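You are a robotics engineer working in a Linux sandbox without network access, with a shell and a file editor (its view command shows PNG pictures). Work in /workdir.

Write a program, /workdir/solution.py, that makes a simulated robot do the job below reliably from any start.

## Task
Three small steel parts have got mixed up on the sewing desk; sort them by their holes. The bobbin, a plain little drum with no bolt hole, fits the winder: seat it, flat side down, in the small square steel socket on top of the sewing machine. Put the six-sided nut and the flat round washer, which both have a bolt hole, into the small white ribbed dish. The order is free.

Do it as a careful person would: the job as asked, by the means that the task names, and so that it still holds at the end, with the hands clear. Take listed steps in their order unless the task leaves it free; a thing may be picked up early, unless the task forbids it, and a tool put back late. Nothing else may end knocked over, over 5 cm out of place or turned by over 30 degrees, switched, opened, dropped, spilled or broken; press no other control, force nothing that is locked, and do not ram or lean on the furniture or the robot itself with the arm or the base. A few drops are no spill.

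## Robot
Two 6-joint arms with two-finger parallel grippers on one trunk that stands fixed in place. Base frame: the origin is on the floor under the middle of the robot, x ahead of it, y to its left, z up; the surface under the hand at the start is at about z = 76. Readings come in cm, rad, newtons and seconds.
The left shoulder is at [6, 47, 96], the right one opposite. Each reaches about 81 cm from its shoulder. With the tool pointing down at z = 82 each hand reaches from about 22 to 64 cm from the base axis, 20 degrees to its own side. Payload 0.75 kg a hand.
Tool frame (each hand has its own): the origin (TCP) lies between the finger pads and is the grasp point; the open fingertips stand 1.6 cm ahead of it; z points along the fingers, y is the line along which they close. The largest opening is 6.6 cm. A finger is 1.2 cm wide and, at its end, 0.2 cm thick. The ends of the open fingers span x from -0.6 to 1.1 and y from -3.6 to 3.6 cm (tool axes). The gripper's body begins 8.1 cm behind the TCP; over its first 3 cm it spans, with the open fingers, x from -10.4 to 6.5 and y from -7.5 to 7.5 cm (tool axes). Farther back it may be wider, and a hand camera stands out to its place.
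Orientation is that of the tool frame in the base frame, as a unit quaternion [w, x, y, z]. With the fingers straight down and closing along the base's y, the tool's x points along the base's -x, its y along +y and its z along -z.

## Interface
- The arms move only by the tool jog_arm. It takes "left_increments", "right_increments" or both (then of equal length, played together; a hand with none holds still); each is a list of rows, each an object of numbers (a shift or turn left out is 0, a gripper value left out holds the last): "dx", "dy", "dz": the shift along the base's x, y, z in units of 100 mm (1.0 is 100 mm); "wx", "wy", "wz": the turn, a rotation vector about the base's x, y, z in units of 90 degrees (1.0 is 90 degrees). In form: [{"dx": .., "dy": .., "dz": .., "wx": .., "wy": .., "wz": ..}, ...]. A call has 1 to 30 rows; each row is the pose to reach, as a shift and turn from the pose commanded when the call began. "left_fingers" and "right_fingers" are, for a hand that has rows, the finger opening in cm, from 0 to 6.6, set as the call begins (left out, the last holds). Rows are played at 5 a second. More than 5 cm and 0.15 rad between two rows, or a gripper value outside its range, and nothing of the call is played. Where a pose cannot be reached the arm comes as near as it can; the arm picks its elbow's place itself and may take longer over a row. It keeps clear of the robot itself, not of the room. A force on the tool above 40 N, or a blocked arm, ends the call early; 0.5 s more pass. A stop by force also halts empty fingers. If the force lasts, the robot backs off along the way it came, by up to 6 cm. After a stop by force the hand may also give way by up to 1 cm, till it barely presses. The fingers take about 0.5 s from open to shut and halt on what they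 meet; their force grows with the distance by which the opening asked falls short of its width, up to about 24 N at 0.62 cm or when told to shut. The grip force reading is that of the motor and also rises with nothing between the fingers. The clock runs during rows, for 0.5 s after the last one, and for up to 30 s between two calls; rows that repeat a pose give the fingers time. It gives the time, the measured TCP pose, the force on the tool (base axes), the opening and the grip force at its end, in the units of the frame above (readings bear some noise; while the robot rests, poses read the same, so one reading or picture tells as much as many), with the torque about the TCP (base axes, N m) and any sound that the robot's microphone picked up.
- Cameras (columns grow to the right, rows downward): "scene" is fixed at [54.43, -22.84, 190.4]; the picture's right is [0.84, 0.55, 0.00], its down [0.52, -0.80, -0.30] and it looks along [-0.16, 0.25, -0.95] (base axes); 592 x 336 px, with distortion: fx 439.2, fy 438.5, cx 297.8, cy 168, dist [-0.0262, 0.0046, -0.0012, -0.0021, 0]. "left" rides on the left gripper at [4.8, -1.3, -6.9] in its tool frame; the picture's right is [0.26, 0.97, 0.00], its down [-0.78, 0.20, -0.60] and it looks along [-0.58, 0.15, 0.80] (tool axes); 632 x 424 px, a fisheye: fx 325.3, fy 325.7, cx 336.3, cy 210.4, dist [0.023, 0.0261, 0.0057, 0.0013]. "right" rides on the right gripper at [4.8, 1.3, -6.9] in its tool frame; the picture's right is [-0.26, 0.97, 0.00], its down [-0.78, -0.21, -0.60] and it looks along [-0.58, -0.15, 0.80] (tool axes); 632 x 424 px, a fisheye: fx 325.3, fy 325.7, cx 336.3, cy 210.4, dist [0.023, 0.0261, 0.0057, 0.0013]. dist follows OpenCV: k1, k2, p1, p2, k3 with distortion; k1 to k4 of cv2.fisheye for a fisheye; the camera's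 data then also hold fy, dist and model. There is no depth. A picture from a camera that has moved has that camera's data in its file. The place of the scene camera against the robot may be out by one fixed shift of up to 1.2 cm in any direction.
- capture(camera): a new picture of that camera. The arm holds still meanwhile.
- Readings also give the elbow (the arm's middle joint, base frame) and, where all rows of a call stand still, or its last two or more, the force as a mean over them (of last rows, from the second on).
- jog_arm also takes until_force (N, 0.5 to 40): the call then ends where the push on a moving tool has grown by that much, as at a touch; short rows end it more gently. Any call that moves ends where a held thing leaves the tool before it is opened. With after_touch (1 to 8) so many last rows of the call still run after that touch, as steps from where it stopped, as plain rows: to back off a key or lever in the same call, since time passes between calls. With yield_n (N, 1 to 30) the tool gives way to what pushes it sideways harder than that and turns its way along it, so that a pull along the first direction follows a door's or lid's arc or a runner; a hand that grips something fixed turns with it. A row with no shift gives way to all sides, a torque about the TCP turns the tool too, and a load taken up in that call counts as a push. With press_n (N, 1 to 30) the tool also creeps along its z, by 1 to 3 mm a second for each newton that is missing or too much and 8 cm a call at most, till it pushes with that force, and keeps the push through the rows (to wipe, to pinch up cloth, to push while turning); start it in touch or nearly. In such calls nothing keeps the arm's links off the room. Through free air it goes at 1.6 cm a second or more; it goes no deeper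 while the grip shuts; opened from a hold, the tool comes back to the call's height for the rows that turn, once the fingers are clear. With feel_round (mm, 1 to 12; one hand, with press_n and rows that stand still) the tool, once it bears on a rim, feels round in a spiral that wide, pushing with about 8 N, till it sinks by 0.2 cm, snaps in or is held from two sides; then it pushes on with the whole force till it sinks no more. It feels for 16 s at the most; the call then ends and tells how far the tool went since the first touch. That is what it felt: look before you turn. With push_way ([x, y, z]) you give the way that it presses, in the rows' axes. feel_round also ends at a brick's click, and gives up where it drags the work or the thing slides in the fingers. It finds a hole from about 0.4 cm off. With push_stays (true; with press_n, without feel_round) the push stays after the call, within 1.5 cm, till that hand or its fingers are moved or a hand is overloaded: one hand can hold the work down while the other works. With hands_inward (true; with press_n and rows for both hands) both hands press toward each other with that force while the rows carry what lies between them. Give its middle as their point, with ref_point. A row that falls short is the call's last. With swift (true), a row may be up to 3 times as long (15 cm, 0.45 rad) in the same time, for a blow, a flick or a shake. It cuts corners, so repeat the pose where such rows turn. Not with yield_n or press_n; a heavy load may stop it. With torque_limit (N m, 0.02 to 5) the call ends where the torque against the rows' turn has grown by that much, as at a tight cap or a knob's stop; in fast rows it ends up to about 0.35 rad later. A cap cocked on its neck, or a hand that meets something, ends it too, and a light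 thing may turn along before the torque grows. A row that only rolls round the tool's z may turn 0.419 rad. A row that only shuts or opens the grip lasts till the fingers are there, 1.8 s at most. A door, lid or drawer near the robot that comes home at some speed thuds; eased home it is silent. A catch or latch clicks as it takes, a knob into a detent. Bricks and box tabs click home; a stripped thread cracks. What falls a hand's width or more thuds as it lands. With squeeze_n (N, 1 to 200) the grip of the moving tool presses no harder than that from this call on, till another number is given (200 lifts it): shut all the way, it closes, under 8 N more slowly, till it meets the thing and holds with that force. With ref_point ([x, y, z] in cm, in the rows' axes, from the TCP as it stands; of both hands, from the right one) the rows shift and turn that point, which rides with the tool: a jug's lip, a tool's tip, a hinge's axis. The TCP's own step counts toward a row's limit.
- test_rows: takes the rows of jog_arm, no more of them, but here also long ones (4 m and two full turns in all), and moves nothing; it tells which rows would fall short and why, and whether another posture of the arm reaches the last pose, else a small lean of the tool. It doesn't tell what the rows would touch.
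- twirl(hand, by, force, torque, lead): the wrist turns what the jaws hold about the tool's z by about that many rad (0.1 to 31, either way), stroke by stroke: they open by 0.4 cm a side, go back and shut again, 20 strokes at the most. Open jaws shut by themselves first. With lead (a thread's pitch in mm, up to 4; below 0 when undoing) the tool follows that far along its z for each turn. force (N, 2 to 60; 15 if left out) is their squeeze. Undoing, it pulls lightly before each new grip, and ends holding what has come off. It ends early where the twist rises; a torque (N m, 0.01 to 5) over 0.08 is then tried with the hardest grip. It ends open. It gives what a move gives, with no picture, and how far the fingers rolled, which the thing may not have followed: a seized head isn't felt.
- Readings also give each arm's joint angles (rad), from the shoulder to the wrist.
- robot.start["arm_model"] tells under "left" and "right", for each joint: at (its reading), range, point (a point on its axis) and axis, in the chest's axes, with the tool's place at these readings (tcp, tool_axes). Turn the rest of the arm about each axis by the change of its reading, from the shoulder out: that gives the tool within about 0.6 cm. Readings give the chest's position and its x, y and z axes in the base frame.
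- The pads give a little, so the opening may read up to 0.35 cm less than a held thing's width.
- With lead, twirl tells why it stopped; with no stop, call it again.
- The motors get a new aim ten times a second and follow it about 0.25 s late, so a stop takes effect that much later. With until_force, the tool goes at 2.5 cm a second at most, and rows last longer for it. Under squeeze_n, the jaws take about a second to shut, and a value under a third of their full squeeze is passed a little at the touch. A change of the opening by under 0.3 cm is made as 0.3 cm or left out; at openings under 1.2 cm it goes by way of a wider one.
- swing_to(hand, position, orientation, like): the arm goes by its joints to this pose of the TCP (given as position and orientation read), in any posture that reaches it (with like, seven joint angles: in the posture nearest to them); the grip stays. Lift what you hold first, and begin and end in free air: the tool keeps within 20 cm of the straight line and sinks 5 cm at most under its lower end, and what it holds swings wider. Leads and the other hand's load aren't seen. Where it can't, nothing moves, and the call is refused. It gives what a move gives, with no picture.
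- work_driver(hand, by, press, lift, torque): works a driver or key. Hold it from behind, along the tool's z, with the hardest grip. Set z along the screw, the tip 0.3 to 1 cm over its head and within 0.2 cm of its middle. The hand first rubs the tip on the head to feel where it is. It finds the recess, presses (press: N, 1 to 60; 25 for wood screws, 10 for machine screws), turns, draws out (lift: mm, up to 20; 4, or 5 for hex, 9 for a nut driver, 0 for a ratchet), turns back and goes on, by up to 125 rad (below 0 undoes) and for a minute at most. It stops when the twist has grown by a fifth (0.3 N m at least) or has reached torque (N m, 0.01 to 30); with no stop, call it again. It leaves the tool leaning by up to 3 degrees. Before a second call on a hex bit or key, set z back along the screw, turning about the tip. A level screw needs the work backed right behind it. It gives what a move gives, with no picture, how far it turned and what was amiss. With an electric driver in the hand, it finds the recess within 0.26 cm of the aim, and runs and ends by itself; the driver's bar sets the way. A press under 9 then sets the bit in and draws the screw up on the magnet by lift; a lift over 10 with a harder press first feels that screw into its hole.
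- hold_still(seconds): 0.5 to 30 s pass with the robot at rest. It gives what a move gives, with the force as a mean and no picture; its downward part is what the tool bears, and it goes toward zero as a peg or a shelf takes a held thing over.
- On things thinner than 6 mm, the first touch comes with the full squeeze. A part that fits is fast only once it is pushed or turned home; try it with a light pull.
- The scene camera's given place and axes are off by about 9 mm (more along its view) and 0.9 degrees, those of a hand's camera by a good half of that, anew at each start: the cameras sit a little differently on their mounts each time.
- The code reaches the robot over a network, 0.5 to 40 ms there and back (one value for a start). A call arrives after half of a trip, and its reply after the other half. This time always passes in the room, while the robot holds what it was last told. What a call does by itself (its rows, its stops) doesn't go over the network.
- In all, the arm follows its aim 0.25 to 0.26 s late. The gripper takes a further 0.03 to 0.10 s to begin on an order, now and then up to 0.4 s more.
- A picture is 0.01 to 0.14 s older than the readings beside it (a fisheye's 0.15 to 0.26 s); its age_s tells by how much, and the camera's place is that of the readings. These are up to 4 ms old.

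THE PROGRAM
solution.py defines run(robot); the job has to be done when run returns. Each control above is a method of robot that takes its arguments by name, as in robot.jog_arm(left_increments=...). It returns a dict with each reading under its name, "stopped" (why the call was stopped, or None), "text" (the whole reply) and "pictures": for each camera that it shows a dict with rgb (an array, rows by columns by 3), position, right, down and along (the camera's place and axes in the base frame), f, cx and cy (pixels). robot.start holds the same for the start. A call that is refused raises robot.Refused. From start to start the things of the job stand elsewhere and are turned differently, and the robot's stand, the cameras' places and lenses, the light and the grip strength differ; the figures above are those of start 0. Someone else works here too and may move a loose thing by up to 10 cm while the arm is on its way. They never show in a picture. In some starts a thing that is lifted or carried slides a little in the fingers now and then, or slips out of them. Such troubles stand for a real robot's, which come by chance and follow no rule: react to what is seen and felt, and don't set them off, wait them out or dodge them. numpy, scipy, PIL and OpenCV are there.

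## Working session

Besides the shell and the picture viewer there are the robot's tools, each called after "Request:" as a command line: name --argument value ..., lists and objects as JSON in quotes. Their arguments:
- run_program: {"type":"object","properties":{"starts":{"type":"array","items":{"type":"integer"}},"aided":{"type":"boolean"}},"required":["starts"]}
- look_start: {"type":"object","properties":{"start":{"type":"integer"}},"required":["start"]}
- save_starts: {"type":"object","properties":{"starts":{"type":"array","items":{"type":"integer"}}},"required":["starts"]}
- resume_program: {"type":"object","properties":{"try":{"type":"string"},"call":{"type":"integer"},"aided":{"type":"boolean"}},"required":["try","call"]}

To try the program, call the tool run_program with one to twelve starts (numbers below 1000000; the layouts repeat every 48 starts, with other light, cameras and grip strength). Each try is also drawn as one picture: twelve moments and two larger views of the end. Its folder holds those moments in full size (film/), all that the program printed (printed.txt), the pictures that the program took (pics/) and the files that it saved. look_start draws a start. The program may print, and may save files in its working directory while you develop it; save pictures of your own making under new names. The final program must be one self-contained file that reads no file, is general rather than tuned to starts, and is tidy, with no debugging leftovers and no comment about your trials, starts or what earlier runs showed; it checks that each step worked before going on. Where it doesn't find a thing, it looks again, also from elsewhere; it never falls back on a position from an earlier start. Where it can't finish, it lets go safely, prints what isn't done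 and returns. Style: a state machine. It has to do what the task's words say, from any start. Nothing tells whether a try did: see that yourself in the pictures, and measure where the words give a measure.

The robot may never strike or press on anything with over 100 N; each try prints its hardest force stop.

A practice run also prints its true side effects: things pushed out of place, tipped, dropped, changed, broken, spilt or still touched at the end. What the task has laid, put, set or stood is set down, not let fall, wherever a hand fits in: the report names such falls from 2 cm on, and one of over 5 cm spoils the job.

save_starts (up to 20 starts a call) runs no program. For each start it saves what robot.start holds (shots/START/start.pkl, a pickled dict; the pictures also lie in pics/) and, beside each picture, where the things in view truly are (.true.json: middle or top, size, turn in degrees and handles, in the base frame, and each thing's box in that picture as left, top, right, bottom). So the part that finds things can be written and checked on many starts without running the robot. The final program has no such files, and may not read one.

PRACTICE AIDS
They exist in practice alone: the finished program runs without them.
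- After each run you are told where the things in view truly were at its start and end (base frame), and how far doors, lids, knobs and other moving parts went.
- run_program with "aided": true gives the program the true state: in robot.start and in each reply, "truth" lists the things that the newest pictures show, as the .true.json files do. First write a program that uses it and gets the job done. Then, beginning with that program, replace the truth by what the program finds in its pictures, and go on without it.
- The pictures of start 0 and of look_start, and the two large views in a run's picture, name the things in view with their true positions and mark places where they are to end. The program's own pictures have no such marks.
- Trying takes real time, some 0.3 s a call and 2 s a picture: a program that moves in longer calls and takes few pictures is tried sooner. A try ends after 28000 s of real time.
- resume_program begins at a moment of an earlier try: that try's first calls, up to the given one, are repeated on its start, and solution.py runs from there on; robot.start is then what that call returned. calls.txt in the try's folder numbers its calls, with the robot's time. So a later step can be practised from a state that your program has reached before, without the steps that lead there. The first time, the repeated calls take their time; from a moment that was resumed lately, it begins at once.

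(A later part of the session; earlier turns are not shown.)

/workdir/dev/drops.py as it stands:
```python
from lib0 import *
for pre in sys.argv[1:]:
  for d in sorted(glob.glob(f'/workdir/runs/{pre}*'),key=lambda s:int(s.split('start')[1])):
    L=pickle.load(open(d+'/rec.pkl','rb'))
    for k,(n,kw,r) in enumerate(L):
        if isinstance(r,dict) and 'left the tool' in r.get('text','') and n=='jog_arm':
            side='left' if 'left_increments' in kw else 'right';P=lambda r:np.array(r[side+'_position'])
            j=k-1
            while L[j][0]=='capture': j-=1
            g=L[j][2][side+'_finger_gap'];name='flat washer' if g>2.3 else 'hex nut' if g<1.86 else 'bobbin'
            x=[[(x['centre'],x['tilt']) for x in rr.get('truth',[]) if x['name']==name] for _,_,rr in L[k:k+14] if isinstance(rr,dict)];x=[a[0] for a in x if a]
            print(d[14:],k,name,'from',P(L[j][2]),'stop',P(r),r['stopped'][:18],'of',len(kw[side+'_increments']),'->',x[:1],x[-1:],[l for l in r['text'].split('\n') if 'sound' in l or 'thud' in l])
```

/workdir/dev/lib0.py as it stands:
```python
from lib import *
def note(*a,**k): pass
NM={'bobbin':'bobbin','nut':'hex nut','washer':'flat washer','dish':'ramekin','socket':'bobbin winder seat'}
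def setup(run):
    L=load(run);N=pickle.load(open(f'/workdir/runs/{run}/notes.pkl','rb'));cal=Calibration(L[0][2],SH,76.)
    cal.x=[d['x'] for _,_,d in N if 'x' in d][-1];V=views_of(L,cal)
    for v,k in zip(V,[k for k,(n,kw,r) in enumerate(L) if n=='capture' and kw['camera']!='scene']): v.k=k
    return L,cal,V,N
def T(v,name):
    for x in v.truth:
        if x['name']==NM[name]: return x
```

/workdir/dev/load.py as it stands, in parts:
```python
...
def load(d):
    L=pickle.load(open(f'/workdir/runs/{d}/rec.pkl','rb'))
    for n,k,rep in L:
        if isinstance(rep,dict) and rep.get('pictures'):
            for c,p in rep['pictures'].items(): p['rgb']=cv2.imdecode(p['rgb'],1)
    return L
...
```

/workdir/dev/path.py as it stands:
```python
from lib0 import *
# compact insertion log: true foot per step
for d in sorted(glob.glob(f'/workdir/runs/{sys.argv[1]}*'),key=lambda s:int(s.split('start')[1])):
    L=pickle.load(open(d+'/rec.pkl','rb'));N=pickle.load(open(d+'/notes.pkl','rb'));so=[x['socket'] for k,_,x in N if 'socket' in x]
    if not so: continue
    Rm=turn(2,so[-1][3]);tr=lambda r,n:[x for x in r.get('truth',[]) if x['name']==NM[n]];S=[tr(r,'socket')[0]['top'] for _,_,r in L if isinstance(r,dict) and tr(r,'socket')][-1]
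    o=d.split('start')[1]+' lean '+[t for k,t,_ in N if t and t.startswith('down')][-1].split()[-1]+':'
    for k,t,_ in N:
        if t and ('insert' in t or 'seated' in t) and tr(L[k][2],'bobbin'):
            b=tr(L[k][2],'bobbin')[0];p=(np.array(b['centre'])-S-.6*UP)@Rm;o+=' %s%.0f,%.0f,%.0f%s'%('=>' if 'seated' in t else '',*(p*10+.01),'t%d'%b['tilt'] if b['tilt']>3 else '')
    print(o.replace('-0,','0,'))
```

```bash
cd /workdir/dev; cat > ff.py <<'E'
import pickle,sys,glob,numpy as np
np.set_printoptions(precision=1,suppress=True,linewidth=200)
for n in sys.argv[1:]:
  for d in sorted(glob.glob(f'../runs/{n}_start*')):
    log=pickle.load(open(d+'/rec.pkl','rb'))
    out=[]
    mx=0;at=0
    for i,(name,k,rep) in enumerate(log):
        if not isinstance(rep,dict) or 'left_force' not in rep: continue
        for side in ('left','right'):
            f=np.linalg.norm(rep[side+'_force'])
            if f>mx: mx,at=f,i
            if k.get(side+'_fingers')==0.0 and len(out)<3 and i<56: out.append((i,round(rep[side+'_force'][2]),rep[side+'_finger_gap']))
    print(d[8:],out,'max',round(mx),at)
E
python3 ff.py 018 019 020
```

```text
018_start10 [(52, 8, 2.87), (53, 7, 2.87)] max 26 61
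018_start16 [(47, 13, 2.88), (48, 12, 2.88)] max 34 220
018_start17 [(48, 11, 2.87), (49, 11, 2.87)] max 23 138
018_start18 [(49, 14, 2.84), (50, 14, 2.84)] max 36 182
018_start20 [(48, 14, 2.72), (49, 14, 2.72)] max 22 30
018_start21 [(49, 9, 2.7), (50, 9, 2.7)] max 28 127
018_start22 [(46, 7, 2.72), (47, 7, 2.72)] max 26 38
018_start23 [(50, 14, 2.71), (51, 13, 2.71)] max 29 79
018_start40 [(46, 14, 2.69), (47, 14, 2.69)] max 24 32
018_start5 [(48, 11, 2.72), (49, 11, 2.72)] max 30 47
019_start16 [(48, 14, 2.88), (49, 13, 2.88)] max 26 57
019_start18 [(49, 5, 2.82), (50, 5, 2.82)] max 29 121
019_start24 [(46, 10, 2.7), (47, 8, 2.7)] max 26 67
019_start25 [(50, 10, 2.74), (51, 9, 2.74)] max 28 118
019_start26 [(48, 20, 3.78), (49, 17, 3.63), (50, 17, 3.41)] max 24 32
019_start27 [(53, 9, 2.7), (54, 10, 2.7)] max 28 49
019_start28 [(47, 13, 2.88), (48, 13, 2.88)] max 26 64
019_start30 [(49, 11, 2.7), (50, 10, 2.7)] max 31 48
019_start31 [(49, 11, 2.72), (50, 11, 2.72)] max 30 57
019_start32 [(49, 8, 2.7), (50, 8, 2.7)] max 25 79
020_start26 [(49, 2, 2.67), (51, 0, 2.67), (52, 0, 2.67)] max 22 109
020_start33 [(47, 12, 2.86), (48, 13, 2.86)] max 33 127
020_start35 [(47, 11, 2.68), (48, 10, 2.68)] max 30 19
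020_start36 [(47, 9, 2.68), (48, 9, 2.68)] max 26 75
020_start37 [(47, 11, 2.66), (48, 10, 2.66)] max 27 148
020_start38 [(47, 12, 2.67), (48, 11, 2.67)] max 24 46
020_start41 [(47, 12, 2.74), (48, 13, 2.74)] max 25 104
020_start42 [(49, 9, 2.67), (50, 8, 2.67)] max 27 133
020_start43 [(47, 7, 2.67), (48, 8, 2.67)] max 23 56
020_start44 [(48, 14, 2.67), (49, 16, 2.67)] max 28 149
020_start46 [(51, 11, 2.83), (52, 10, 2.83)] max 26 59
020_start47 [(46, 10, 2.84), (47, 10, 2.84)] max 26 139
```

```bash
cd /workdir/dev; python3 path.py 020 2>&1 | cut -c1-220 | tail -40; python3 drops.py 020 2>&1 | tail; cat ../runs/020_*/printed.txt | head
```

```text
26 lean 35: -1,-4,24 2,-5,25 1,-3,17 0,-2,13 1,-1,12 1,0,7 1,0,4 1,-1,1 =>1,-1,0
33 lean 45: -2,1,22 0,-1,23 0,0,14 -1,-1,9 -2,0,8 -3,0,7 -3,0,9 -1,0,9 -1,0,5 -1,0,2 =>0,0,0
35 lean 35: 0,-1,25 1,-3,25 -1,-2,19 0,-1,16 0,-1,10 0,-1,5 0,-1,4 -1,0,1 =>1,0,0
36 lean -30: -1,-3,23 2,-4,23 1,0,19 0,1,16 1,0,14t12 1,0,12t25 1,-1,11t29 -1,-1,5t34 1,-3,5t34 =>0,1,0
37 lean -30: 3,-4,18 6,-10,15 0,-5,10 -1,-3,9 0,-5,10 1,-6,8 0,-4,7 1,-5,7 1,-5,7 1,-5,6t8 -3,1,3t15 -2,0,3t15 -1,-1,3t15 0,-3,0 0,-3,0 -1,-3,0 -1,-2,0 -1,0,0 =>1,1,0
38 lean -30: 0,0,26 3,-1,25 1,0,21 1,0,17 1,0,16 1,0,13 1,0,8 2,0,6 =>0,-1,0
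41 lean 40: -2,0,22 1,-2,22 0,-2,15 0,-2,10 -2,0,7 -2,0,7 2,-1,8 -2,0,9 0,0,10 1,0,6 1,0,1 =>0,0,0
42 lean 45: -2,0,23 -1,-1,20 -2,-1,16 -2,-1,10 -2,0,10 -2,-1,9 -2,-1,9 -3,-1,9 -3,-1,9 -2,0,8 -1,0,5 0,2,0 =>0,2,0
43 lean 40: 0,-3,19 1,-4,20 1,-3,13 0,-3,10 0,-1,8 0,0,5 1,-1,1 2,-2,0 2,-2,0 2,-2,0 2,-2,0 1,-2,1 =>0,-2,0
44 lean 40: -1,-2,20 2,-4,17 1,-4,16 0,-3,13 0,-2,10 -1,-1,9 0,-1,9 2,-1,10 1,-1,4 2,-1,3 1,-2,0 =>0,-3,0
46 lean 30: 0,-1,21 2,-4,21 1,-3,19 0,-1,14 0,-1,12 0,-1,7 1,-1,2 =>0,-1,0
47 lean 40: 0,-2,24 1,-2,23 1,-2,20 0,-2,14 0,-2,10 -1,-1,9 -1,-1,9 0,0,5 0,0,3 0,0,3 =>-1,-1,0
020_start42 51 flat washer from [ 43.02 -12.77  77.84] stop [ 48.1  -14.84  87.29] stopped in row 7 ( of 16 -> [([44.3, -14.3, 76.1], 0)] [([44.3, -14.3, 76.1], 0)] ['heard: thud']
020_start44 50 flat washer from [28.47 -9.19 77.7 ] stop [31.84 -9.59 87.22] stopped in row 8 ( of 21 -> [([28.7, -7.3, 76.1], 180)] [([28.7, -7.3, 76.1], 180)] []
```

```bash
cd /workdir; cat src/a_geom.py src/b_calib.py
```

```text
from functools import cached_property

import cv2
import numpy as np
from scipy import ndimage
from scipy.sparse.csgraph import dijkstra
from scipy.spatial.transform import Rotation

UP = np.array([0.0, 0.0, 1.0])
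SIDES = ("left", "right")


# ---------------------------------------------------------------- geometry

def turn(axis, angle):
    """Rotation matrices about a coordinate axis (0, 1 or 2), for any shape of angles."""
    angle = np.asarray(angle, float)
    i, j = (axis + 1) % 3, (axis + 2) % 3
    m = np.zeros(angle.shape + (3, 3))
    m[..., axis, axis] = 1
    m[..., i, i] = m[..., j, j] = np.cos(angle)
    m[..., j, i] = np.sin(angle)
    m[..., i, j] = -np.sin(angle)
    return m


def apply(rot, vec):
    return np.einsum("...ij,...j->...i", rot, vec)


def unit(vec):
    return vec / np.maximum(np.linalg.norm(vec, axis=-1, keepdims=True), 1e-9)


def tool_axes(heading, lean):
    """Fingers down and closing level, the camera looking toward `heading`, the tips leaning that way by `lean`."""
    return turn(2, heading) @ turn(1, -np.asarray(lean, float)) @ np.diag([-1.0, 1.0, -1.0])


def ring(radius, z=0.0, count=48):
    a = np.arange(count) * 2 * np.pi / count
    return np.c_[radius * np.cos(a), radius * np.sin(a), np.full(count, z)]


def lattice(reach, cell):
    """Points about the origin, `cell` apart, as far as `reach` along each of the three axes."""
    ticks = [np.arange(-round(far / cell), round(far / cell) + 1) * cell for far in np.broadcast_to(reach, 3)]
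    return np.stack(np.meshgrid(*ticks, indexing="ij"), -1).reshape(-1, 3)


def box_points(low, high, spacing=2.5):
    """Points over the faces of a box."""
    ticks = [np.linspace(a, b, int(np.ceil((b - a) / spacing)) + 1) for a, b in zip(low, high)]
    points = np.stack(np.meshgrid(*ticks), -1).reshape(-1, 3)
    return points[(np.isclose(points, low) | np.isclose(points, high)).any(1)]


def box_distance(points, low, high):
    d = np.maximum(np.asarray(low) - points, points - np.asarray(high))
    return np.linalg.norm(np.maximum(d, 0), axis=-1) + np.minimum(d.max(-1), 0)


# ---------------------------------------------------------------- the robot's build (cm, rad)

SHOULDER = {"left": np.array([6.0, 47.0, 96.0]), "right": np.array([6.0, -47.0, 96.0])}
UPPER_ARM = np.array([5.955, 0.0, 30.0])
FOREARM = 30.0
WRIST_TO_TCP = 19.974
JOINT_LOW = np.array([-2.9, -1.65, 0.48, -2.8, 0.3, -2.8])
JOINT_HIGH = np.array([2.9, 1.1, 2.9, 2.8, 2.05, 2.8])
JOINT_WEIGHT = np.array([1.0, 1.0, 0.8, 0.4, 0.5, 0.3])
LINK_RADIUS = 4.5
JOINT_SENSE = {"left": np.array([-1, 1, 1, -1, 1, -1]), "right": np.ones(6)}
WIDE_OPEN, FULL_SQUEEZE = 6.6, 200
TIP_X, TIP_Z = (-0.25, 0.8), 1.55
# Sections of a finger from its tip back: z, x from, x to, inner and outer face beyond half the opening.
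FINGER = np.array([(TIP_Z, *TIP_X, 0.0, 0.25), (0.0, -0.7, 1.15, 0.1, 0.9), (-2.0, -1.5, 1.7, 0.25, 1.9),
                   (-4.0, -2.3, 2.4, 0.4, 2.6), (-5.7, -2.8, 3.1, 0.5, 2.8)])
PAD = np.vstack([np.linspace((FINGER[1, 1], 0, 0), (TIP_X[0], 0, TIP_Z), 30),
                 np.linspace((TIP_X[0], 0, TIP_Z), (TIP_X[1], 0, TIP_Z), 20),
                 np.linspace((TIP_X[1], 0, TIP_Z), (FINGER[1, 2], 0, 0), 30)])
HAND_BODY = np.vstack([box_points((-2.5, -7.5, -10.3), (2.5, 7.5, -7.2)),
                       box_points((-4.0, -2.2, -13.5), (3.2, 2.2, -8.0)),
                       box_points((-11.2, -2.9, -13.5), (-6.0, 2.9, -8.3)),
                       box_points((4.0, -2.5, -9.5), (6.5, 2.5, -6.6)),
                       box_points((-3.6, -3.6, -22.0), (3.6, 3.6, -13.5), 4.0)])
ROBOT_BOXES = (((-18.0, -59.0, 78.5), (17.5, 59.0, 83.4)), ((-16.0, -4.0, 83.0), (-4.0, 4.0, 200.0)))


def finger_section(z):
    return (np.interp(z, FINGER[::-1, 0], FINGER[::-1, k]) for k in range(1, 5))


def finger_points(gap, sign):
    """Corner points of one finger in the tool frame, about a centimetre apart along it."""
    z = np.linspace(FINGER[-1, 0], FINGER[0, 0], 9)
    x0, x1, inner, outer = finger_section(z)
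    return np.vstack([np.c_[x, sign * (gap / 2 + y), z] for x in (x0, x1) for y in (inner, outer)])


def finger_distance(points, gap):
    """About how far points in the tool frame lie from the fingers."""
    x, y, z = np.moveaxis(points, -1, 0)
    x0, x1, inner, outer = finger_section(z)
    return np.max([x0 - x, x - x1, inner + gap / 2 - np.abs(y), np.abs(y) - gap / 2 - outer, z - TIP_Z], 0)


def arm_frames(shoulder, q):
    """Elbow, wrist and the frames after each of the six joints."""
    q = np.asarray(q, float)
    frames = [turn(2, q[..., 0])]
    for axis, angle in ((1, q[..., 1]), (1, q[..., 2] - np.pi / 2), (0, q[..., 3]), (1, q[..., 4]), (0, q[..., 5])):
        frames.append(frames[-1] @ turn(axis, angle))
    elbow = shoulder + apply(frames[1], UPPER_ARM)
    return elbow, elbow + FOREARM * frames[2][..., 0], frames


def forward(shoulder, q):
    _, wrist, frames = arm_frames(shoulder, q)
    return wrist + WRIST_TO_TCP * frames[5][..., 0], frames[5] @ turn(1, np.pi / 2)


def inverse(shoulder, position, axes):
    """Joint angles for a tool pose, elbow up and wrist bent down; NaN out of reach."""
    wrist = position - WRIST_TO_TCP * axes[..., 2] - shoulder
    upper, span = np.linalg.norm(UPPER_ARM), np.linalg.norm(wrist, axis=-1)
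    with np.errstate(invalid="ignore"):
        lift = np.arccos((upper ** 2 + span ** 2 - FOREARM ** 2) / (2 * upper * span))
        bend = np.arccos((span ** 2 - upper ** 2 - FOREARM ** 2) / (2 * upper * FOREARM))
    kink = np.arctan2(UPPER_ARM[0], UPPER_ARM[2])
    q0 = np.arctan2(wrist[..., 1], wrist[..., 0])
    q1 = np.arccos(wrist[..., 2] / span) - lift - kink
    q2 = bend + kink
    m = np.swapaxes(turn(2, q0) @ turn(1, q1 + q2 - np.pi / 2), -1, -2) @ axes @ turn(1, -np.pi / 2)
    return np.stack([q0, q1, q2, np.arctan2(m[..., 1, 0], -m[..., 2, 0]), np.arccos(np.clip(m[..., 0, 0], -1, 1)),
                     np.arctan2(m[..., 0, 1], m[..., 0, 2])], -1)


def read_joints(reply, side):
    return np.delete(reply[side + "_joint angles"], 2) * JOINT_SENSE[side]


def picture_pose(picture):
    axes = np.c_[picture["right"], picture["down"], picture["along"]]
    return np.array(picture["position"], float), Rotation.from_matrix(axes).as_matrix()




# ---------------------------------------------------------------- cameras and their calibration

class View:
    """A fisheye picture of a hand camera; the calibration sets its true position and axes."""

    def __init__(self, side, picture, q, gap, holding):
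        self.side, self.q, self.gap, self.holding = side, q, gap, holding
        self.rgb = np.ascontiguousarray(picture["rgb"])
        self.focal = np.array([picture["f"], picture["fy"]])
        self.centre = np.array([picture["cx"], picture["cy"]])
        self.dist = np.r_[np.asarray(picture["dist"])[::-1], 1.0]
        self.position = self.axes = self.free = None

    @cached_property
    def warmth(self):
        """High on the wooden desk, low on steel and china."""
        red, _, blue = cv2.split(np.float32(self.rgb))
        return (red - blue) / (red + blue + 16)

    @cached_property
    def redness(self):
        red, green, blue = cv2.split(np.float32(self.rgb))
        return (red - 1.5 * green + 0.5 * blue) / (red + green + blue + 20)

    @cached_property
    def brightness(self):
        return np.log(np.float32(self.rgb).mean(-1) + 10)

    @cached_property
    def strong_edges(self):
        return self.edges(0.02, 0.3)

    @cached_property
    def all_edges(self):
        return self.edges(0.01, 0.01)

    def edges(self, faint, full):
        """Per pixel, the way across the edge there as a doubled angle; its length grows from a faint to a full edge."""
        level = np.log(np.float32(self.rgb) + 10)
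        across, down = (ndimage.gaussian_filter(level, (0.8, 0.8, 0), order) for order in ((0, 1, 0), (1, 0, 0)))
        xx, yy, xy = (across ** 2).mean(2), (down ** 2).mean(2), (across * down).mean(2)
        return np.dstack([xx - yy, 2 * xy]) / ((xx + yy + faint ** 2) ** 0.75 * (xx + yy + full ** 2) ** 0.25)[..., None]

    def pixels(self, local):
        radius = np.hypot(local[..., 0], local[..., 1]) + 1e-12
        angle = np.arctan2(radius, local[..., 2])
        return local[..., :2] * (angle * np.polyval(self.dist, angle ** 2) / radius)[..., None] * self.focal + self.centre

    def local_rays(self, pixels):
        m = (np.asarray(pixels, float) - self.centre) / self.focal
        radius = np.linalg.norm(m, axis=-1, keepdims=True) + 1e-12
        angle = radius
        for _ in range(12):
            angle = radius / np.polyval(self.dist, angle ** 2)
        return np.concatenate([m / radius * np.sin(angle), np.cos(angle)], -1)

    def project(self, points):
        return self.pixels((points - self.position) @ self.axes)

    def rays(self, pixels):
        return self.local_rays(pixels) @ self.axes.T

    def sample(self, image, points):
        """The image at the given points in the room (zero outside the picture)."""
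        return self.pick(image, self.project(points))

    @staticmethod
    def pick(image, pixels):
        flat = np.float32(pixels).reshape(len(pixels), -1, 2)
        return cv2.remap(image, flat, None, cv2.INTER_LINEAR).reshape(pixels.shape[:-1] + image.shape[2:])

    def sight_axes(self, point):
        """Rows: the ways to the side of, under and along the line of sight to a point."""
        along = unit(point - self.position)
        aside = unit(np.cross(self.axes[:, 1], along))
        return np.array([aside, np.cross(along, aside), along])


class Calibration:
    """Finds each arm's joint offsets, the seat of its camera and the desk's height from matches between pictures."""

    SPREAD = np.r_[np.tile(np.r_[np.radians([1.5, 1.5, 1.5, 3, 3, 3]), [0.5] * 3, np.radians([0.4] * 3)], 2), 1.0]

    def __init__(self, start, shoulders, desk):
        self.shoulders, self.given_desk = shoulders, desk
        self.x = np.zeros(len(self.SPREAD))
        self.views, self.features, self.matches = [], [], []
        self.sift = cv2.SIFT_create(2000, contrastThreshold=0.006)
        self.given_mount = {}
        for side in SIDES:
            tcp, tool = forward(shoulders[side], read_joints(start, side))
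            eye, axes = picture_pose(start["pictures"][side])
            self.given_mount[side] = tool.T @ (eye - tcp), tool.T @ axes

    @property
    def desk(self):
        return self.given_desk + self.x[-1]

    def offsets(self, side, x=None):
        return (self.x if x is None else x)[12 * SIDES.index(side):][:12]

    def mount(self, side, x=None):
        """The camera's position and axes in its tool frame."""
        (eye, axes), offsets = self.given_mount[side], self.offsets(side, x)
        return eye + offsets[6:9], Rotation.from_rotvec(offsets[9:]).as_matrix() @ axes

    def tool(self, side, q, x=None):
        """Where the tool truly is when the joints read q."""
        return forward(self.shoulders[side], q + self.offsets(side, x)[:6])

    def joints(self, side, position, axes):
        """What the joints have to read for the tool to be truly there."""
        return inverse(self.shoulders[side], position, axes) - self.offsets(side)[:6]

    def camera(self, side, q, x=None):
        (tcp, tool), (eye, axes) = self.tool(side, q, x), self.mount(side, x)
        return tcp + tool @ eye, tool @ axes

    def view(self, side, picture, gap, holding=False):
        (eye, axes), (mount_eye, mount_axes) = picture_pose(picture), self.given_mount[side]
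        tool = axes @ mount_axes.T
        view = View(side, picture, inverse(self.shoulders[side], eye - tool @ mount_eye, tool), gap, holding)
        self.place(view)
        return view

    def place(self, view):
        """Sets a view's true pose, and the part of its picture that the fingers and their load leave free."""
        view.position, view.axes = self.camera(view.side, view.q)
        eye, axes = self.mount(view.side)
        view.free = np.ones(view.rgb.shape[:2], np.float32)
        load = np.vstack([ring(view.gap / 2 + 0.25, TIP_Z + z) for z in (-0.4, 0.4)]) + [0.3, 0, 0]
        for body in [finger_points(view.gap, -1), finger_points(view.gap, 1)] + [load] * view.holding:
            cv2.fillConvexPoly(view.free, cv2.convexHull(np.int32(view.pixels((body - eye) @ axes))), 0)
        view.free = cv2.erode(view.free, np.ones((7, 7)), borderValue=0)

    def add(self, view):
        grey = cv2.cvtColor(view.rgb, cv2.COLOR_RGB2GRAY)
        points, codes = self.sift.detectAndCompute(grey, np.uint8(view.free))
        if len(points) < 10:
            return
        pixels = np.array([p.pt for p in points]) - 0.25
        codes = np.sqrt(codes / np.maximum(codes.sum(1, keepdims=True), 1e-6))
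        for k, (other, (other_pixels, other_codes)) in enumerate(zip(self.views, self.features)):
            likeness = codes @ other_codes.T
            best = likeness.argmax(1)
            second, first = np.sqrt(np.maximum(2 - 2 * np.partition(likeness, -2, 1)[:, -2:], 0)).T
            good = (first < 0.75 * second) & (likeness.argmax(0)[best] == np.arange(len(best)))
            good &= np.linalg.norm(pixels - other_pixels[best], axis=1) > 4
            count = good.sum()
            self.matches.append(np.c_[np.full(count, len(self.views)), np.full(count, k), view.local_rays(pixels[good]),
                                      other.local_rays(other_pixels[best[good]])])
        self.views.append(view)
        self.features.append((pixels, codes))

    def misfits(self, x, matches):
        """Per match, in pixels: how far its two rays pass each other, and how far off the desk they meet."""
        eyes, axes = np.zeros((len(self.views), 3)), np.zeros((len(self.views), 3, 3))
        for side in SIDES:
            own = [k for k, view in enumerate(self.views) if view.side == side]
            if own:
                eyes[own], axes[own] = self.camera(side, np.array([self.views[k].q for k in own]), x)
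        i, j = matches[:, :2].astype(int).T
        a, b = apply(axes[i], matches[:, 2:5]), apply(axes[j], matches[:, 5:8])
        base = eyes[j] - eyes[i]
        across_a, across_b = np.cross(base, a), np.cross(base, b)
        passing = (across_a * b).sum(1) / np.sqrt((across_a ** 2 + across_b ** 2).sum(1) + 1e-6)
        along = unit(base * [1, 1, 0])
        spots, blur = [], 0
        for eye, ray in ((eyes[i], a), (eyes[j], b)):
            fall = np.maximum(-ray[:, 2], 0.05)
            reach = (eye[:, 2] - self.given_desk - x[-1]) / fall
            spots.append(((eye + ray * reach[:, None]) * along).sum(1))
            blur = blur + reach ** 2 * (1 + ((ray * along).sum(1) / fall) ** 2)
        return np.r_[passing, (spots[0] - spots[1]) / np.sqrt(blur)] * self.views[0].focal[0]

    def solve(self, widths):
        """Robust Gauss-Newton steps, one for each width (pixels) of the loss. Returns how many matches agree."""
        matches = np.vstack(self.matches)
        for width in widths:
            misfit = self.misfits(self.x, matches)
            slopes = np.stack([self.misfits(self.x + step, matches) - misfit
                               for step in np.diag(self.SPREAD) * 1e-4], 1) * 1e4
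            passing, off_desk = (misfit.reshape(2, -1) / width) ** 2
            weights = np.r_[1 + passing, 1 + passing + off_desk] ** -2 / (3 * width) ** 2
            normal = slopes.T @ (slopes * weights[:, None]) + np.eye(len(self.x))
            self.x = self.x - self.SPREAD * np.linalg.solve(normal, slopes.T @ (weights * misfit) + self.x / self.SPREAD)
        for view in self.views:
            self.place(view)
        return int((passing < 1).sum())
```

```bash
cd /workdir; cat src/c_see.py
```

```text
# ---------------------------------------------------------------- the things of the job (cm)

class Shape:
    """An upright body on its foot: an outline with its outward normals, and a height."""

    def __init__(self, radius, height, hole=0.0, corners=0, foot=None, band=0.35):
        self.radius, self.height, self.hole, self.corners, self.band = radius, height, hole, corners, band
        self.taper = 1.0 if foot is None else foot / radius
        self.normals = self.outline = ring(1.0)
        if corners:
            faces = ring(1.0, count=corners)
            along = np.linspace(-0.75, 0.75, 48 // corners)[:, None, None] * np.tan(np.pi / corners)
            self.outline = (faces + along * np.cross(UP, faces)).reshape(-1, 3)
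            self.normals = np.tile(faces, (len(along), 1))
        self.outline = self.outline * radius

    def top(self, eye):
        return self.outline + self.height * UP, self.normals

    def silhouette(self, eye):
        top, foot = self.outline + self.height * UP, self.outline * self.taper
        slope = self.radius * (1 - self.taper) / self.height
        facing = ((eye - top) * (self.normals - slope * UP)).sum(1) > 0
        return np.where(facing[:, None], foot, top), self.normals


SHAPES = {"bobbin": Shape(1.05, 1.2), "nut": Shape(0.865, 0.8, hole=0.43, corners=6, band=0.3),
          "washer": Shape(1.5, 0.2, hole=0.52), "dish": Shape(4.5, 4.6, foot=4.1, band=0.8)}
PARTS = ("bobbin", "nut", "washer")
FLANGES = np.array([-0.59, -0.47, 0.47, 0.59])
DISH_FLOOR, DISH_WALL = 0.8, 4.0
SOCKET_INNER, SOCKET_OUTER, SOCKET_WALL = 1.25, 1.55, 0.6

# The sewing machine in a frame at its socket's floor: x from front to back, y toward the needle.
MACHINE_HEIGHT = 26.0
MACHINE_MARKS = (("teal", (1.8, -7.2, -6.0)), ("teal", (-5.2, -0.5, -10.0)), ("teal", (3.7, -3.5, 0.7)),
                 ("red", (3.1, 16.0, 2.5)), ("red", (-7.0, -2.0, -22.8)), ("green", (-3.4, 25.0, -9.0)))
MACHINE_BOXES = (((-6.2, -6.0, -26.0), (9.8, 30.0, -20.0)), ((-4.2, -5.5, -20.0), (7.8, 5.2, 0.0)),
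                 ((-2.9, 5.0, -8.0), (6.5, 29.3, 0.0)), ((-3.9, 21.0, -20.0), (7.0, 29.3, 0.0)),
                 ((-1.9, -8.8, -9.7), (5.5, -5.5, -2.3)), ((-6.4, -2.2, -11.7), (-4.0, 1.2, -8.3)),
                 ((-7.8, -3.5, -24.0), (-6.0, -0.5, -21.6)), ((2.7, -4.7, 0.0), (4.7, -2.3, 1.5)),
                 ((1.4, 14.2, 0.0), (4.8, 17.8, 5.2)), ((-0.25, 1.1, 1.45), (-0.15, 28.0, 1.55)))
# A taut thread ends just over the socket's edge.
THREAD = np.linspace((-0.2, 0.97, 1.5), (-0.2, 5.97, 1.5), 26)


# ---------------------------------------------------------------- finding things in pictures

def paint(rgb, colour):
    red, green, blue = np.moveaxis(rgb.astype(np.float32) + 6, -1, 0)
    return np.float32({"teal": (np.minimum(green, blue) > 1.2 * red) & (blue > 0.8 * green) & (green > 0.8 * blue),
                       "red": (red > 1.6 * green) & (blue > 0.8 * green),
                       "green": (green > 1.15 * red) & (green > 1.25 * blue)}[colour])


def plane(centre, half, cell):
    """A level grid of points; rows go along y and columns along x."""
    ticks = np.arange(-round(half / cell), round(half / cell) + 1) * cell
    return centre + np.stack(np.meshgrid(ticks, ticks, [0.0]), -1)[:, :, 0]


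def fit_edges(views, signal, edges, pose, spread, reaches, band, least_seen=0.7):
    """Shifts and turns a body (pose: x, y, z, yaw) till its edges lie where the signal rises outward.

    Returns the pose, how well the signal across the edges follows a clean step (up to 1) and that step's size.
    """
    first, pose, spread = np.array(pose, float), np.array(pose, float), np.array(spread, float)
    images = [getattr(view, signal) for view in views]
    ticks = np.linspace(-1, 1, 31)

    def traces():
        rot = turn(2, pose[3])
        for view, image in zip(views, images):
            arms, normals = (a @ rot.T for a in edges((view.position - pose[:3]) @ rot))
            sight = pose[:3] + arms - view.position
            pixel = np.linalg.norm(sight, axis=1) / view.focal[0] / np.linalg.norm(
                np.cross(unit(sight), normals), axis=1)
            yield view, image, arms, normals, sight, pixel

    def across(view, image, arms, normals, offsets):
        return view.sample(image, (pose[:3] + arms)[:, None] + offsets[..., None] * normals[:, None])

    for reach in reaches:
        rows, found, weights = [], [], []
        for view, image, arms, normals, sight, pixel in traces():
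            span, half = np.maximum(reach, 3 * pixel)[:, None], np.maximum(0.03, 1.3 * pixel)[:, None]
            rise = (across(view, image, arms, normals, ticks * span + half)
                    - across(view, image, arms, normals, ticks * span - half))
            rise = np.maximum(rise, 0) * across(view, view.free, arms, normals, ticks * span).min(1, keepdims=True)
            peak = ticks[(rise * (1 - 0.6 * ticks ** 2)).argmax(1)][:, None]
            near = rise ** 2 * (np.abs(ticks - peak) * span <= half + span / 15)
            offset = (near * ticks * span).sum(1) / (near.sum(1) + 1e-9)
            strength = np.minimum(rise.max(1) / (np.percentile(rise.max(1), 60) + 1e-6), 1)
            row = np.c_[normals[:, :2], -(normals * sight).sum(1) / sight[:, 2], np.cross(arms, normals)[:, 2]]
            rows.append(row / pixel[:, None])
            found.append(offset / pixel)
            weights.append(strength ** 2 / 4)
        rows, found, weights = np.vstack(rows) * spread, np.concatenate(found), np.concatenate(weights)
        step = np.zeros(4)
        for width in (8, 4, 2, 1.2, 1.2):
            trust = weights / (1 + ((found - rows @ step) / width) ** 2)
            step = np.linalg.solve(rows.T @ (rows * trust[:, None]) + np.eye(4),
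                                   rows.T @ (trust * found) + (first - pose) / spread)
        pose += step * spread

    likeness, size = [], []
    for view, image, arms, normals, _, pixel in traces():
        offsets = np.tile(ticks * band, (len(arms), 1))
        seen = across(view, view.free, arms, normals, offsets).min(1) > 0.5
        if seen.mean() > least_seen:
            values = across(view, image, arms, normals, offsets)[seen].ravel()
            ideal = np.tanh(offsets / (1.3 * pixel[:, None]))[seen].ravel()
            shared = np.mean((values - values.mean()) * ideal)
            likeness.append(shared / (values.std() * ideal.std() + 1e-6))
            size.append(2 * shared / ideal.var())
    return pose, max(likeness, default=0.0), max(size, default=0.0)


def pale_spots(view, height, inner, outer, cell):
    """Places at that height where a pale patch about as big as `inner` lies amid wood."""
    points = plane(np.r_[view.position[:2], height], 1.2 * (view.position[2] - height) + outer, cell)
    warm, free = view.sample(view.warmth, points), view.sample(view.free, points)
    size = round(outer / cell)
    radius = np.hypot(*np.mgrid[-size:size + 1, -size:size + 1]) * cell

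    def mean(where):
        kernel = np.float32(where) / where.sum()
        seen = cv2.filter2D(free, -1, kernel)
        return cv2.filter2D(warm * free, -1, kernel) / (seen + 1e-3), seen

    (inside, seen), (around, _) = mean(radius <= inner), mean((radius > 0.8 * outer) & (radius <= outer))
    drop = (around - inside) * (seen > 0.6)
    peaks = (drop == cv2.dilate(drop, np.ones((size, size)))) & (around > 0.1) & (drop > 0.25 * around)
    return points[peaks]


def has_dark_hole(view, pose, height):
    centre, rim = (view.sample(view.brightness, pose[:3] + ring(r, height)).mean() for r in (0.18, 0.68))
    return rim - centre > 0.22


def fit_on_desk(view, name, place, least_seen=0.7):
    """Fits one thing near a place on the desk. Returns its pose and a score, which is 0 if it is something else."""
    shape = SHAPES[name]
    edges = shape.top if name == "nut" else shape.silhouette
    reaches = (0.6, 0.3, 0.15) if name in PARTS else (2.0, 1.0, 0.4)
    fits = [fit_edges([view], "warmth", edges, np.r_[place, yaw], (2, 2, 1e-3, 1), reaches, shape.band, least_seen)
            for yaw in (np.radians([0, 20, 40]) if shape.corners else [0])]
    pose, score, size = max(fits, key=lambda fit: fit[1])
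    if name in ("nut", "bobbin") and has_dark_hole(view, pose, shape.height) != (name == "nut"):
        return pose, 0.0
    if name == "washer":
        hole, face = (view.sample(view.warmth, pose[:3] + ring(r, shape.height)).mean() for r in (0.2, 1.0))
        score *= hole - face > 0.3 * size
    return pose, score * (size > 0.08)


def sightings(view, desk):
    """All that looks like a part or the dish in a view, as (name, pose, score)."""
    found = []
    for spot in pale_spots(view, desk + 0.7, 1.1, 2.4, 0.15):
        fits = [(name, *fit_on_desk(view, name, np.r_[spot[:2], desk])) for name in PARTS]
        found.append(max(fits, key=lambda fit: fit[2]))
    for spot in pale_spots(view, desk + 2.3, 4.0, 6.5, 0.4):
        found.append(("dish", *fit_on_desk(view, "dish", np.r_[spot[:2], desk])))
    return [fit for fit in found if fit[2] > 0.6]


def find_machine(views, height, cell=0.5):
    """The socket's pose by a vote of the machine's coloured knobs, and how many of them agree."""
    points = plane(np.zeros(3), 100, cell)
    votes = []
    for colour, mark in MACHINE_MARKS:
        level = points + (height + mark[2]) * UP
        hits = sum(view.sample(cv2.dilate(paint(view.rgb, colour) * view.free, np.ones((3, 3))), level) for view in views)
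        seen = sum(view.sample(view.free, level) for view in views)
        votes.append(cv2.GaussianBlur(np.minimum(hits / (0.5 * seen + 1), 1), None, 0.7 / cell))
    best = np.zeros(4), 0.0
    for yaw in np.radians(np.arange(-180, 180, 1.5)):
        total = sum(cv2.warpAffine(vote, np.c_[np.eye(2), -(turn(2, yaw) @ mark)[:2] / cell], vote.shape)
                    for vote, (_, mark) in zip(votes, MACHINE_MARKS))
        if total.max() > best[1]:
            best = np.r_[points.reshape(-1, 3)[total.argmax(), :2], height, yaw], total.max()
    return best


def fit_socket(views, pose, reach, depth, cell=0.02):
    """Lays the inner and outer lines of the socket's rim on the pictures' edges. Returns the pose and their strength."""
    rot, shifts = turn(2, pose[3]), np.arange(-reach, reach + cell / 2, cell)
    ticks, length = np.arange(-reach - 2, reach + 2, cell), np.linspace(-1, 1, 25) * max(1.2 - reach, 0.6)
    lines = np.array([-SOCKET_OUTER, -SOCKET_INNER, SOCKET_INNER, SOCKET_OUTER])
    best = pose, 0.0
    for lift in np.arange(-depth, depth + 0.01, 0.04):
        centre, totals = pose[:3] + (SOCKET_WALL + lift) * UP, []
        for across, along in (rot.T[:2], rot.T[1::-1]):
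            points = centre + ticks[:, None, None] * across + length[:, None] * along
            total = 0
            for view in views:
                profile = view.sample(view.brightness, points).mean(1)
                seen = ndimage.minimum_filter1d(view.sample(view.free, points).min(1), 9)
                edge = np.abs(ndimage.gaussian_filter1d(profile, 0.02 / cell, order=1)) / cell * seen
                edge = np.sqrt(ndimage.gaussian_filter1d(edge, 0.05 / cell))
                total = total + np.interp(shifts[:, None] + lines, ticks, edge).mean(1) / len(views)
            totals.append(total)
        strength = np.mean(np.max(totals, 1))
        if strength > best[1]:
            best = pose + np.r_[rot @ np.r_[shifts[np.argmax(totals, 1)], lift], 0], strength
    return best


def match_lines(view, edges, points, tangents, shifts):
    """How well the picture's edges run along these lines, for each shift of them."""
    way = unit(view.project(points + 0.01 * tangents) - view.project(points))
    across = np.c_[way[:, 1] ** 2 - way[:, 0] ** 2, -2 * way[:, 0] * way[:, 1]]
    return (view.sample(edges, points + shifts[:, None]) * across).sum(-1).mean(-1)


def find_thread(view, tip, yaw, reach):
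    """The point on the line of sight to the thread's end that is as far off as `tip`, and the thread's contrast."""
    ticks, sight = np.arange(-0.375, 0.4, 0.05), view.sight_axes(tip)
    thread = ticks[:, None] * turn(2, yaw)[:, 1]
    for far, cell in ((reach, 0.04), (0.05, 0.01)):
        tips = tip + lattice((far, far, 0), cell) @ sight
        contrast = view.sample(view.redness, tips[:, None] + thread) @ np.sign(ticks) / 8
        tip = tips[contrast.argmax()]
    return tip, contrast.max()


def bobbin_lines(eye, pole):
    """The rims of the bobbin's flanges about its middle, as far as they show apart from `eye`, and their tangents."""
    frame = Rotation.align_vectors([pole], [UP])[0].as_matrix()
    points, eye = np.vstack([ring(1.02, z, 32) for z in FLANGES]), eye @ frame
    shares = (FLANGES[:, None] - points[:, 2]) / (eye[2] - points[:, 2])
    crossings = (points + shares[..., None] * (eye - points))[..., :2]
    points = points[~((shares > 0) & (np.linalg.norm(crossings, axis=2) < 1.08)).any(0)]
    return points @ frame.T, np.cross(UP, points) @ frame.T


def fit_bobbin(views, middle, poles, reach, slack=0, cell=0.05):
    """Finds the bobbin near `middle`, its axis along one of the poles. Returns its middle, its axis and a score.

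    The first pole is the likely one. The reach counts along the first view's sight axes, and the views may disagree
    by `slack` cells.
    """
    shifts, shape = lattice(reach, cell) @ views[0].sight_axes(middle), [2 * round(far / cell) + 1 for far in reach]
    scores = np.zeros((len(poles), len(shifts)))
    scores[0] += 0.04
    for view in views:
        for score, pole in zip(scores, poles):
            points, tangents = bobbin_lines(view.position - middle, pole)
            match = (match_lines(view, view.strong_edges, middle + points, tangents, shifts) - 0.1) * len(points) / 70
            score += ndimage.maximum_filter(match.reshape(shape), (2 * slack + 1, 2 * slack + 1, 1)).ravel() / len(views)
    pole, shift = np.unravel_index((scores - 0.15 * (shifts ** 2).sum(1)).argmax(), scores.shape)
    return middle + shifts[shift], poles[pole], scores[pole, shift]


def find_part(view, edges, name, centre, reach):
    """The best match for a part lying flat on a level surface near `centre`: its foot and a score."""
    shape, shifts = SHAPES[name], lattice((reach, reach, 0), 0.06)
    shifts = shifts[np.linalg.norm(shifts, axis=1) <= reach]
    outline = np.vstack([shape.outline * size for size in (1, shape.hole / shape.radius) if size]) + shape.height * UP
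    tangents = np.resize(np.cross(UP, shape.normals), outline.shape)
    scores = np.max([match_lines(view, edges, centre + outline @ rot, tangents @ rot, shifts)
                     for rot in turn(2, np.radians(np.arange(0, 60, 12) if shape.corners else [0]))], 0)
    return centre + shifts[scores.argmax()], scores.max()
```

```bash
cd /workdir/dev; cat drops.py; for n in 014 015 016 017 018 019 020; do python3 drops.py $n 2>&1 | cut -c1-230; done; ls ../runs | cut -c1-3 | uniq -c
```

```text
from lib0 import *
for pre in sys.argv[1:]:
  for d in sorted(glob.glob(f'/workdir/runs/{pre}*'),key=lambda s:int(s.split('start')[1])):
    L=pickle.load(open(d+'/rec.pkl','rb'))
    for k,(n,kw,r) in enumerate(L):
        if isinstance(r,dict) and 'left the tool' in r.get('text','') and n=='jog_arm':
            side='left' if 'left_increments' in kw else 'right';P=lambda r:np.array(r[side+'_position'])
            j=k-1
            while L[j][0]=='capture': j-=1
            g=L[j][2][side+'_finger_gap'];name='flat washer' if g>2.3 else 'hex nut' if g<1.86 else 'bobbin'
            x=[[(x['centre'],x['tilt']) for x in rr.get('truth',[]) if x['name']==name] for _,_,rr in L[k:k+14] if isinstance(rr,dict)];x=[a[0] for a in x if a]
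            print(d[14:],k,name,'from',P(L[j][2]),'stop',P(r),r['stopped'][:18],'of',len(kw[side+'_increments']),'->',x[:1],x[-1:],[l for l in r['text'].split('\n') if 'sound' in l or 'thud' in l])
015_start0 61 flat washer from [ 50.   -20.31 107.58] stop [ 46.78 -28.99 111.21] stopped in row 9 ( of 17 -> [([48.8, -27.9, 76.1], 0)] [([48.8, -27.9, 76.1], 0)] ['heard: thud']
015_start0 90 flat washer from [ 48.75 -28.6   86.1 ] stop [ 49.24 -20.5   88.92] stopped in row 6 ( of 12 -> [([49.4, -23.1, 76.1], 0)] [([49.4, -23.1, 76.1], 0)] ['heard: thud']
015_start5 62 flat washer from [ 49.95 -19.77 106.37] stop [ 48.63 -24.19 108.26] stopped in row 6 ( of 17 -> [([51.1, -23.9, 76.1], 0)] [([51.1, -23.9, 76.1], 0)] ['heard: thud']
015_start5 108 flat washer from [ 41.71 -37.06 113.72] stop [ 36.91 -41.9  115.1 ] stopped in row 6 ( of 17 -> [([29.6, -47.3, 76.1], 0)] [([29.6, -47.3, 76.1], 0)] ['heard: thud']
015_start5 185 hex nut from [ 50.54 -13.53  94.19] stop [ 50.44 -18.89 104.41] stopped in row 7 ( of 11 -> [([52.2, -21.8, 76.4], 180)] [([52.2, -21.8, 76.4], 180)] ['heard: thud']
015_start39 69 flat washer from [ 58.38 -19.61  84.99] stop [ 57.55 -20.4   89.83] stopped in row 15  of 30 -> [([59.1, -20.3, 76.9], 0)] [([59.1, -20.3, 76.9], 0)] ['heard: thud']
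016_start5 51 flat washer from [ 26.17 -13.21  77.56] stop [ 44.43 -11.67  86.73] stopped in row 17  of 23 -> [([39.3, -10.0, 76.1], 0)] [([39.3, -10.0, 76.1], 0)] []
016_start40 54 flat washer from [ 30.16 -48.77  85.  ] stop [ 28.93 -46.91  92.57] stopped in row 9 ( of 12 -> [([28.1, -48.0, 76.1], 0)] [([28.1, -48.0, 76.1], 0)] ['heard: thud']
017_start10 54 flat washer from [42.73 -1.16 77.33] stop [ 50.95 -11.32  84.17] stopped in row 15  of 18 -> [([54.8, 0.3, 76.1], 180)] [([54.8, 0.3, 76.1], 180)] []
018_start5 50 flat washer from [ 26.06 -12.97  77.57] stop [ 31.01 -12.41  87.86] stopped in row 7 ( of 23 -> [([27.0, -12.3, 76.1], 0)] [([27.0, -12.3, 76.1], 0)] []
018_start18 240 bobbin from [ 51.81  13.7  103.73] stop [ 51.04  15.92 108.55] stopped in row 7 ( of 9 -> [([52.1, 13.2, 102.6], 0)] [([52.1, 13.2, 102.6], 0)] []
019_start26 89 flat washer from [ 23.48 -17.29  77.61] stop [ 24.54 -17.34  85.7 ] stopped in row 5 ( of 16 -> [([23.9, -17.4, 76.1], 0)] [([23.9, -17.4, 76.1], 0)] []
020_start42 51 flat washer from [ 43.02 -12.77  77.84] stop [ 48.1  -14.84  87.29] stopped in row 7 ( of 16 -> [([44.3, -14.3, 76.1], 0)] [([44.3, -14.3, 76.1], 0)] ['heard: thud']
020_start44 50 flat washer from [28.47 -9.19 77.7 ] stop [31.84 -9.59 87.22] stopped in row 8 ( of 21 -> [([28.7, -7.3, 76.1], 180)] [([28.7, -7.3, 76.1], 180)] []
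      1 002
      1 005
      1 006
      2 007
      1 008
     12 009
      2 010
      1 011
      3 012
      2 013
      1 014
      8 015
      8 016
      8 017
     10 018
     10 019
     12 020
```

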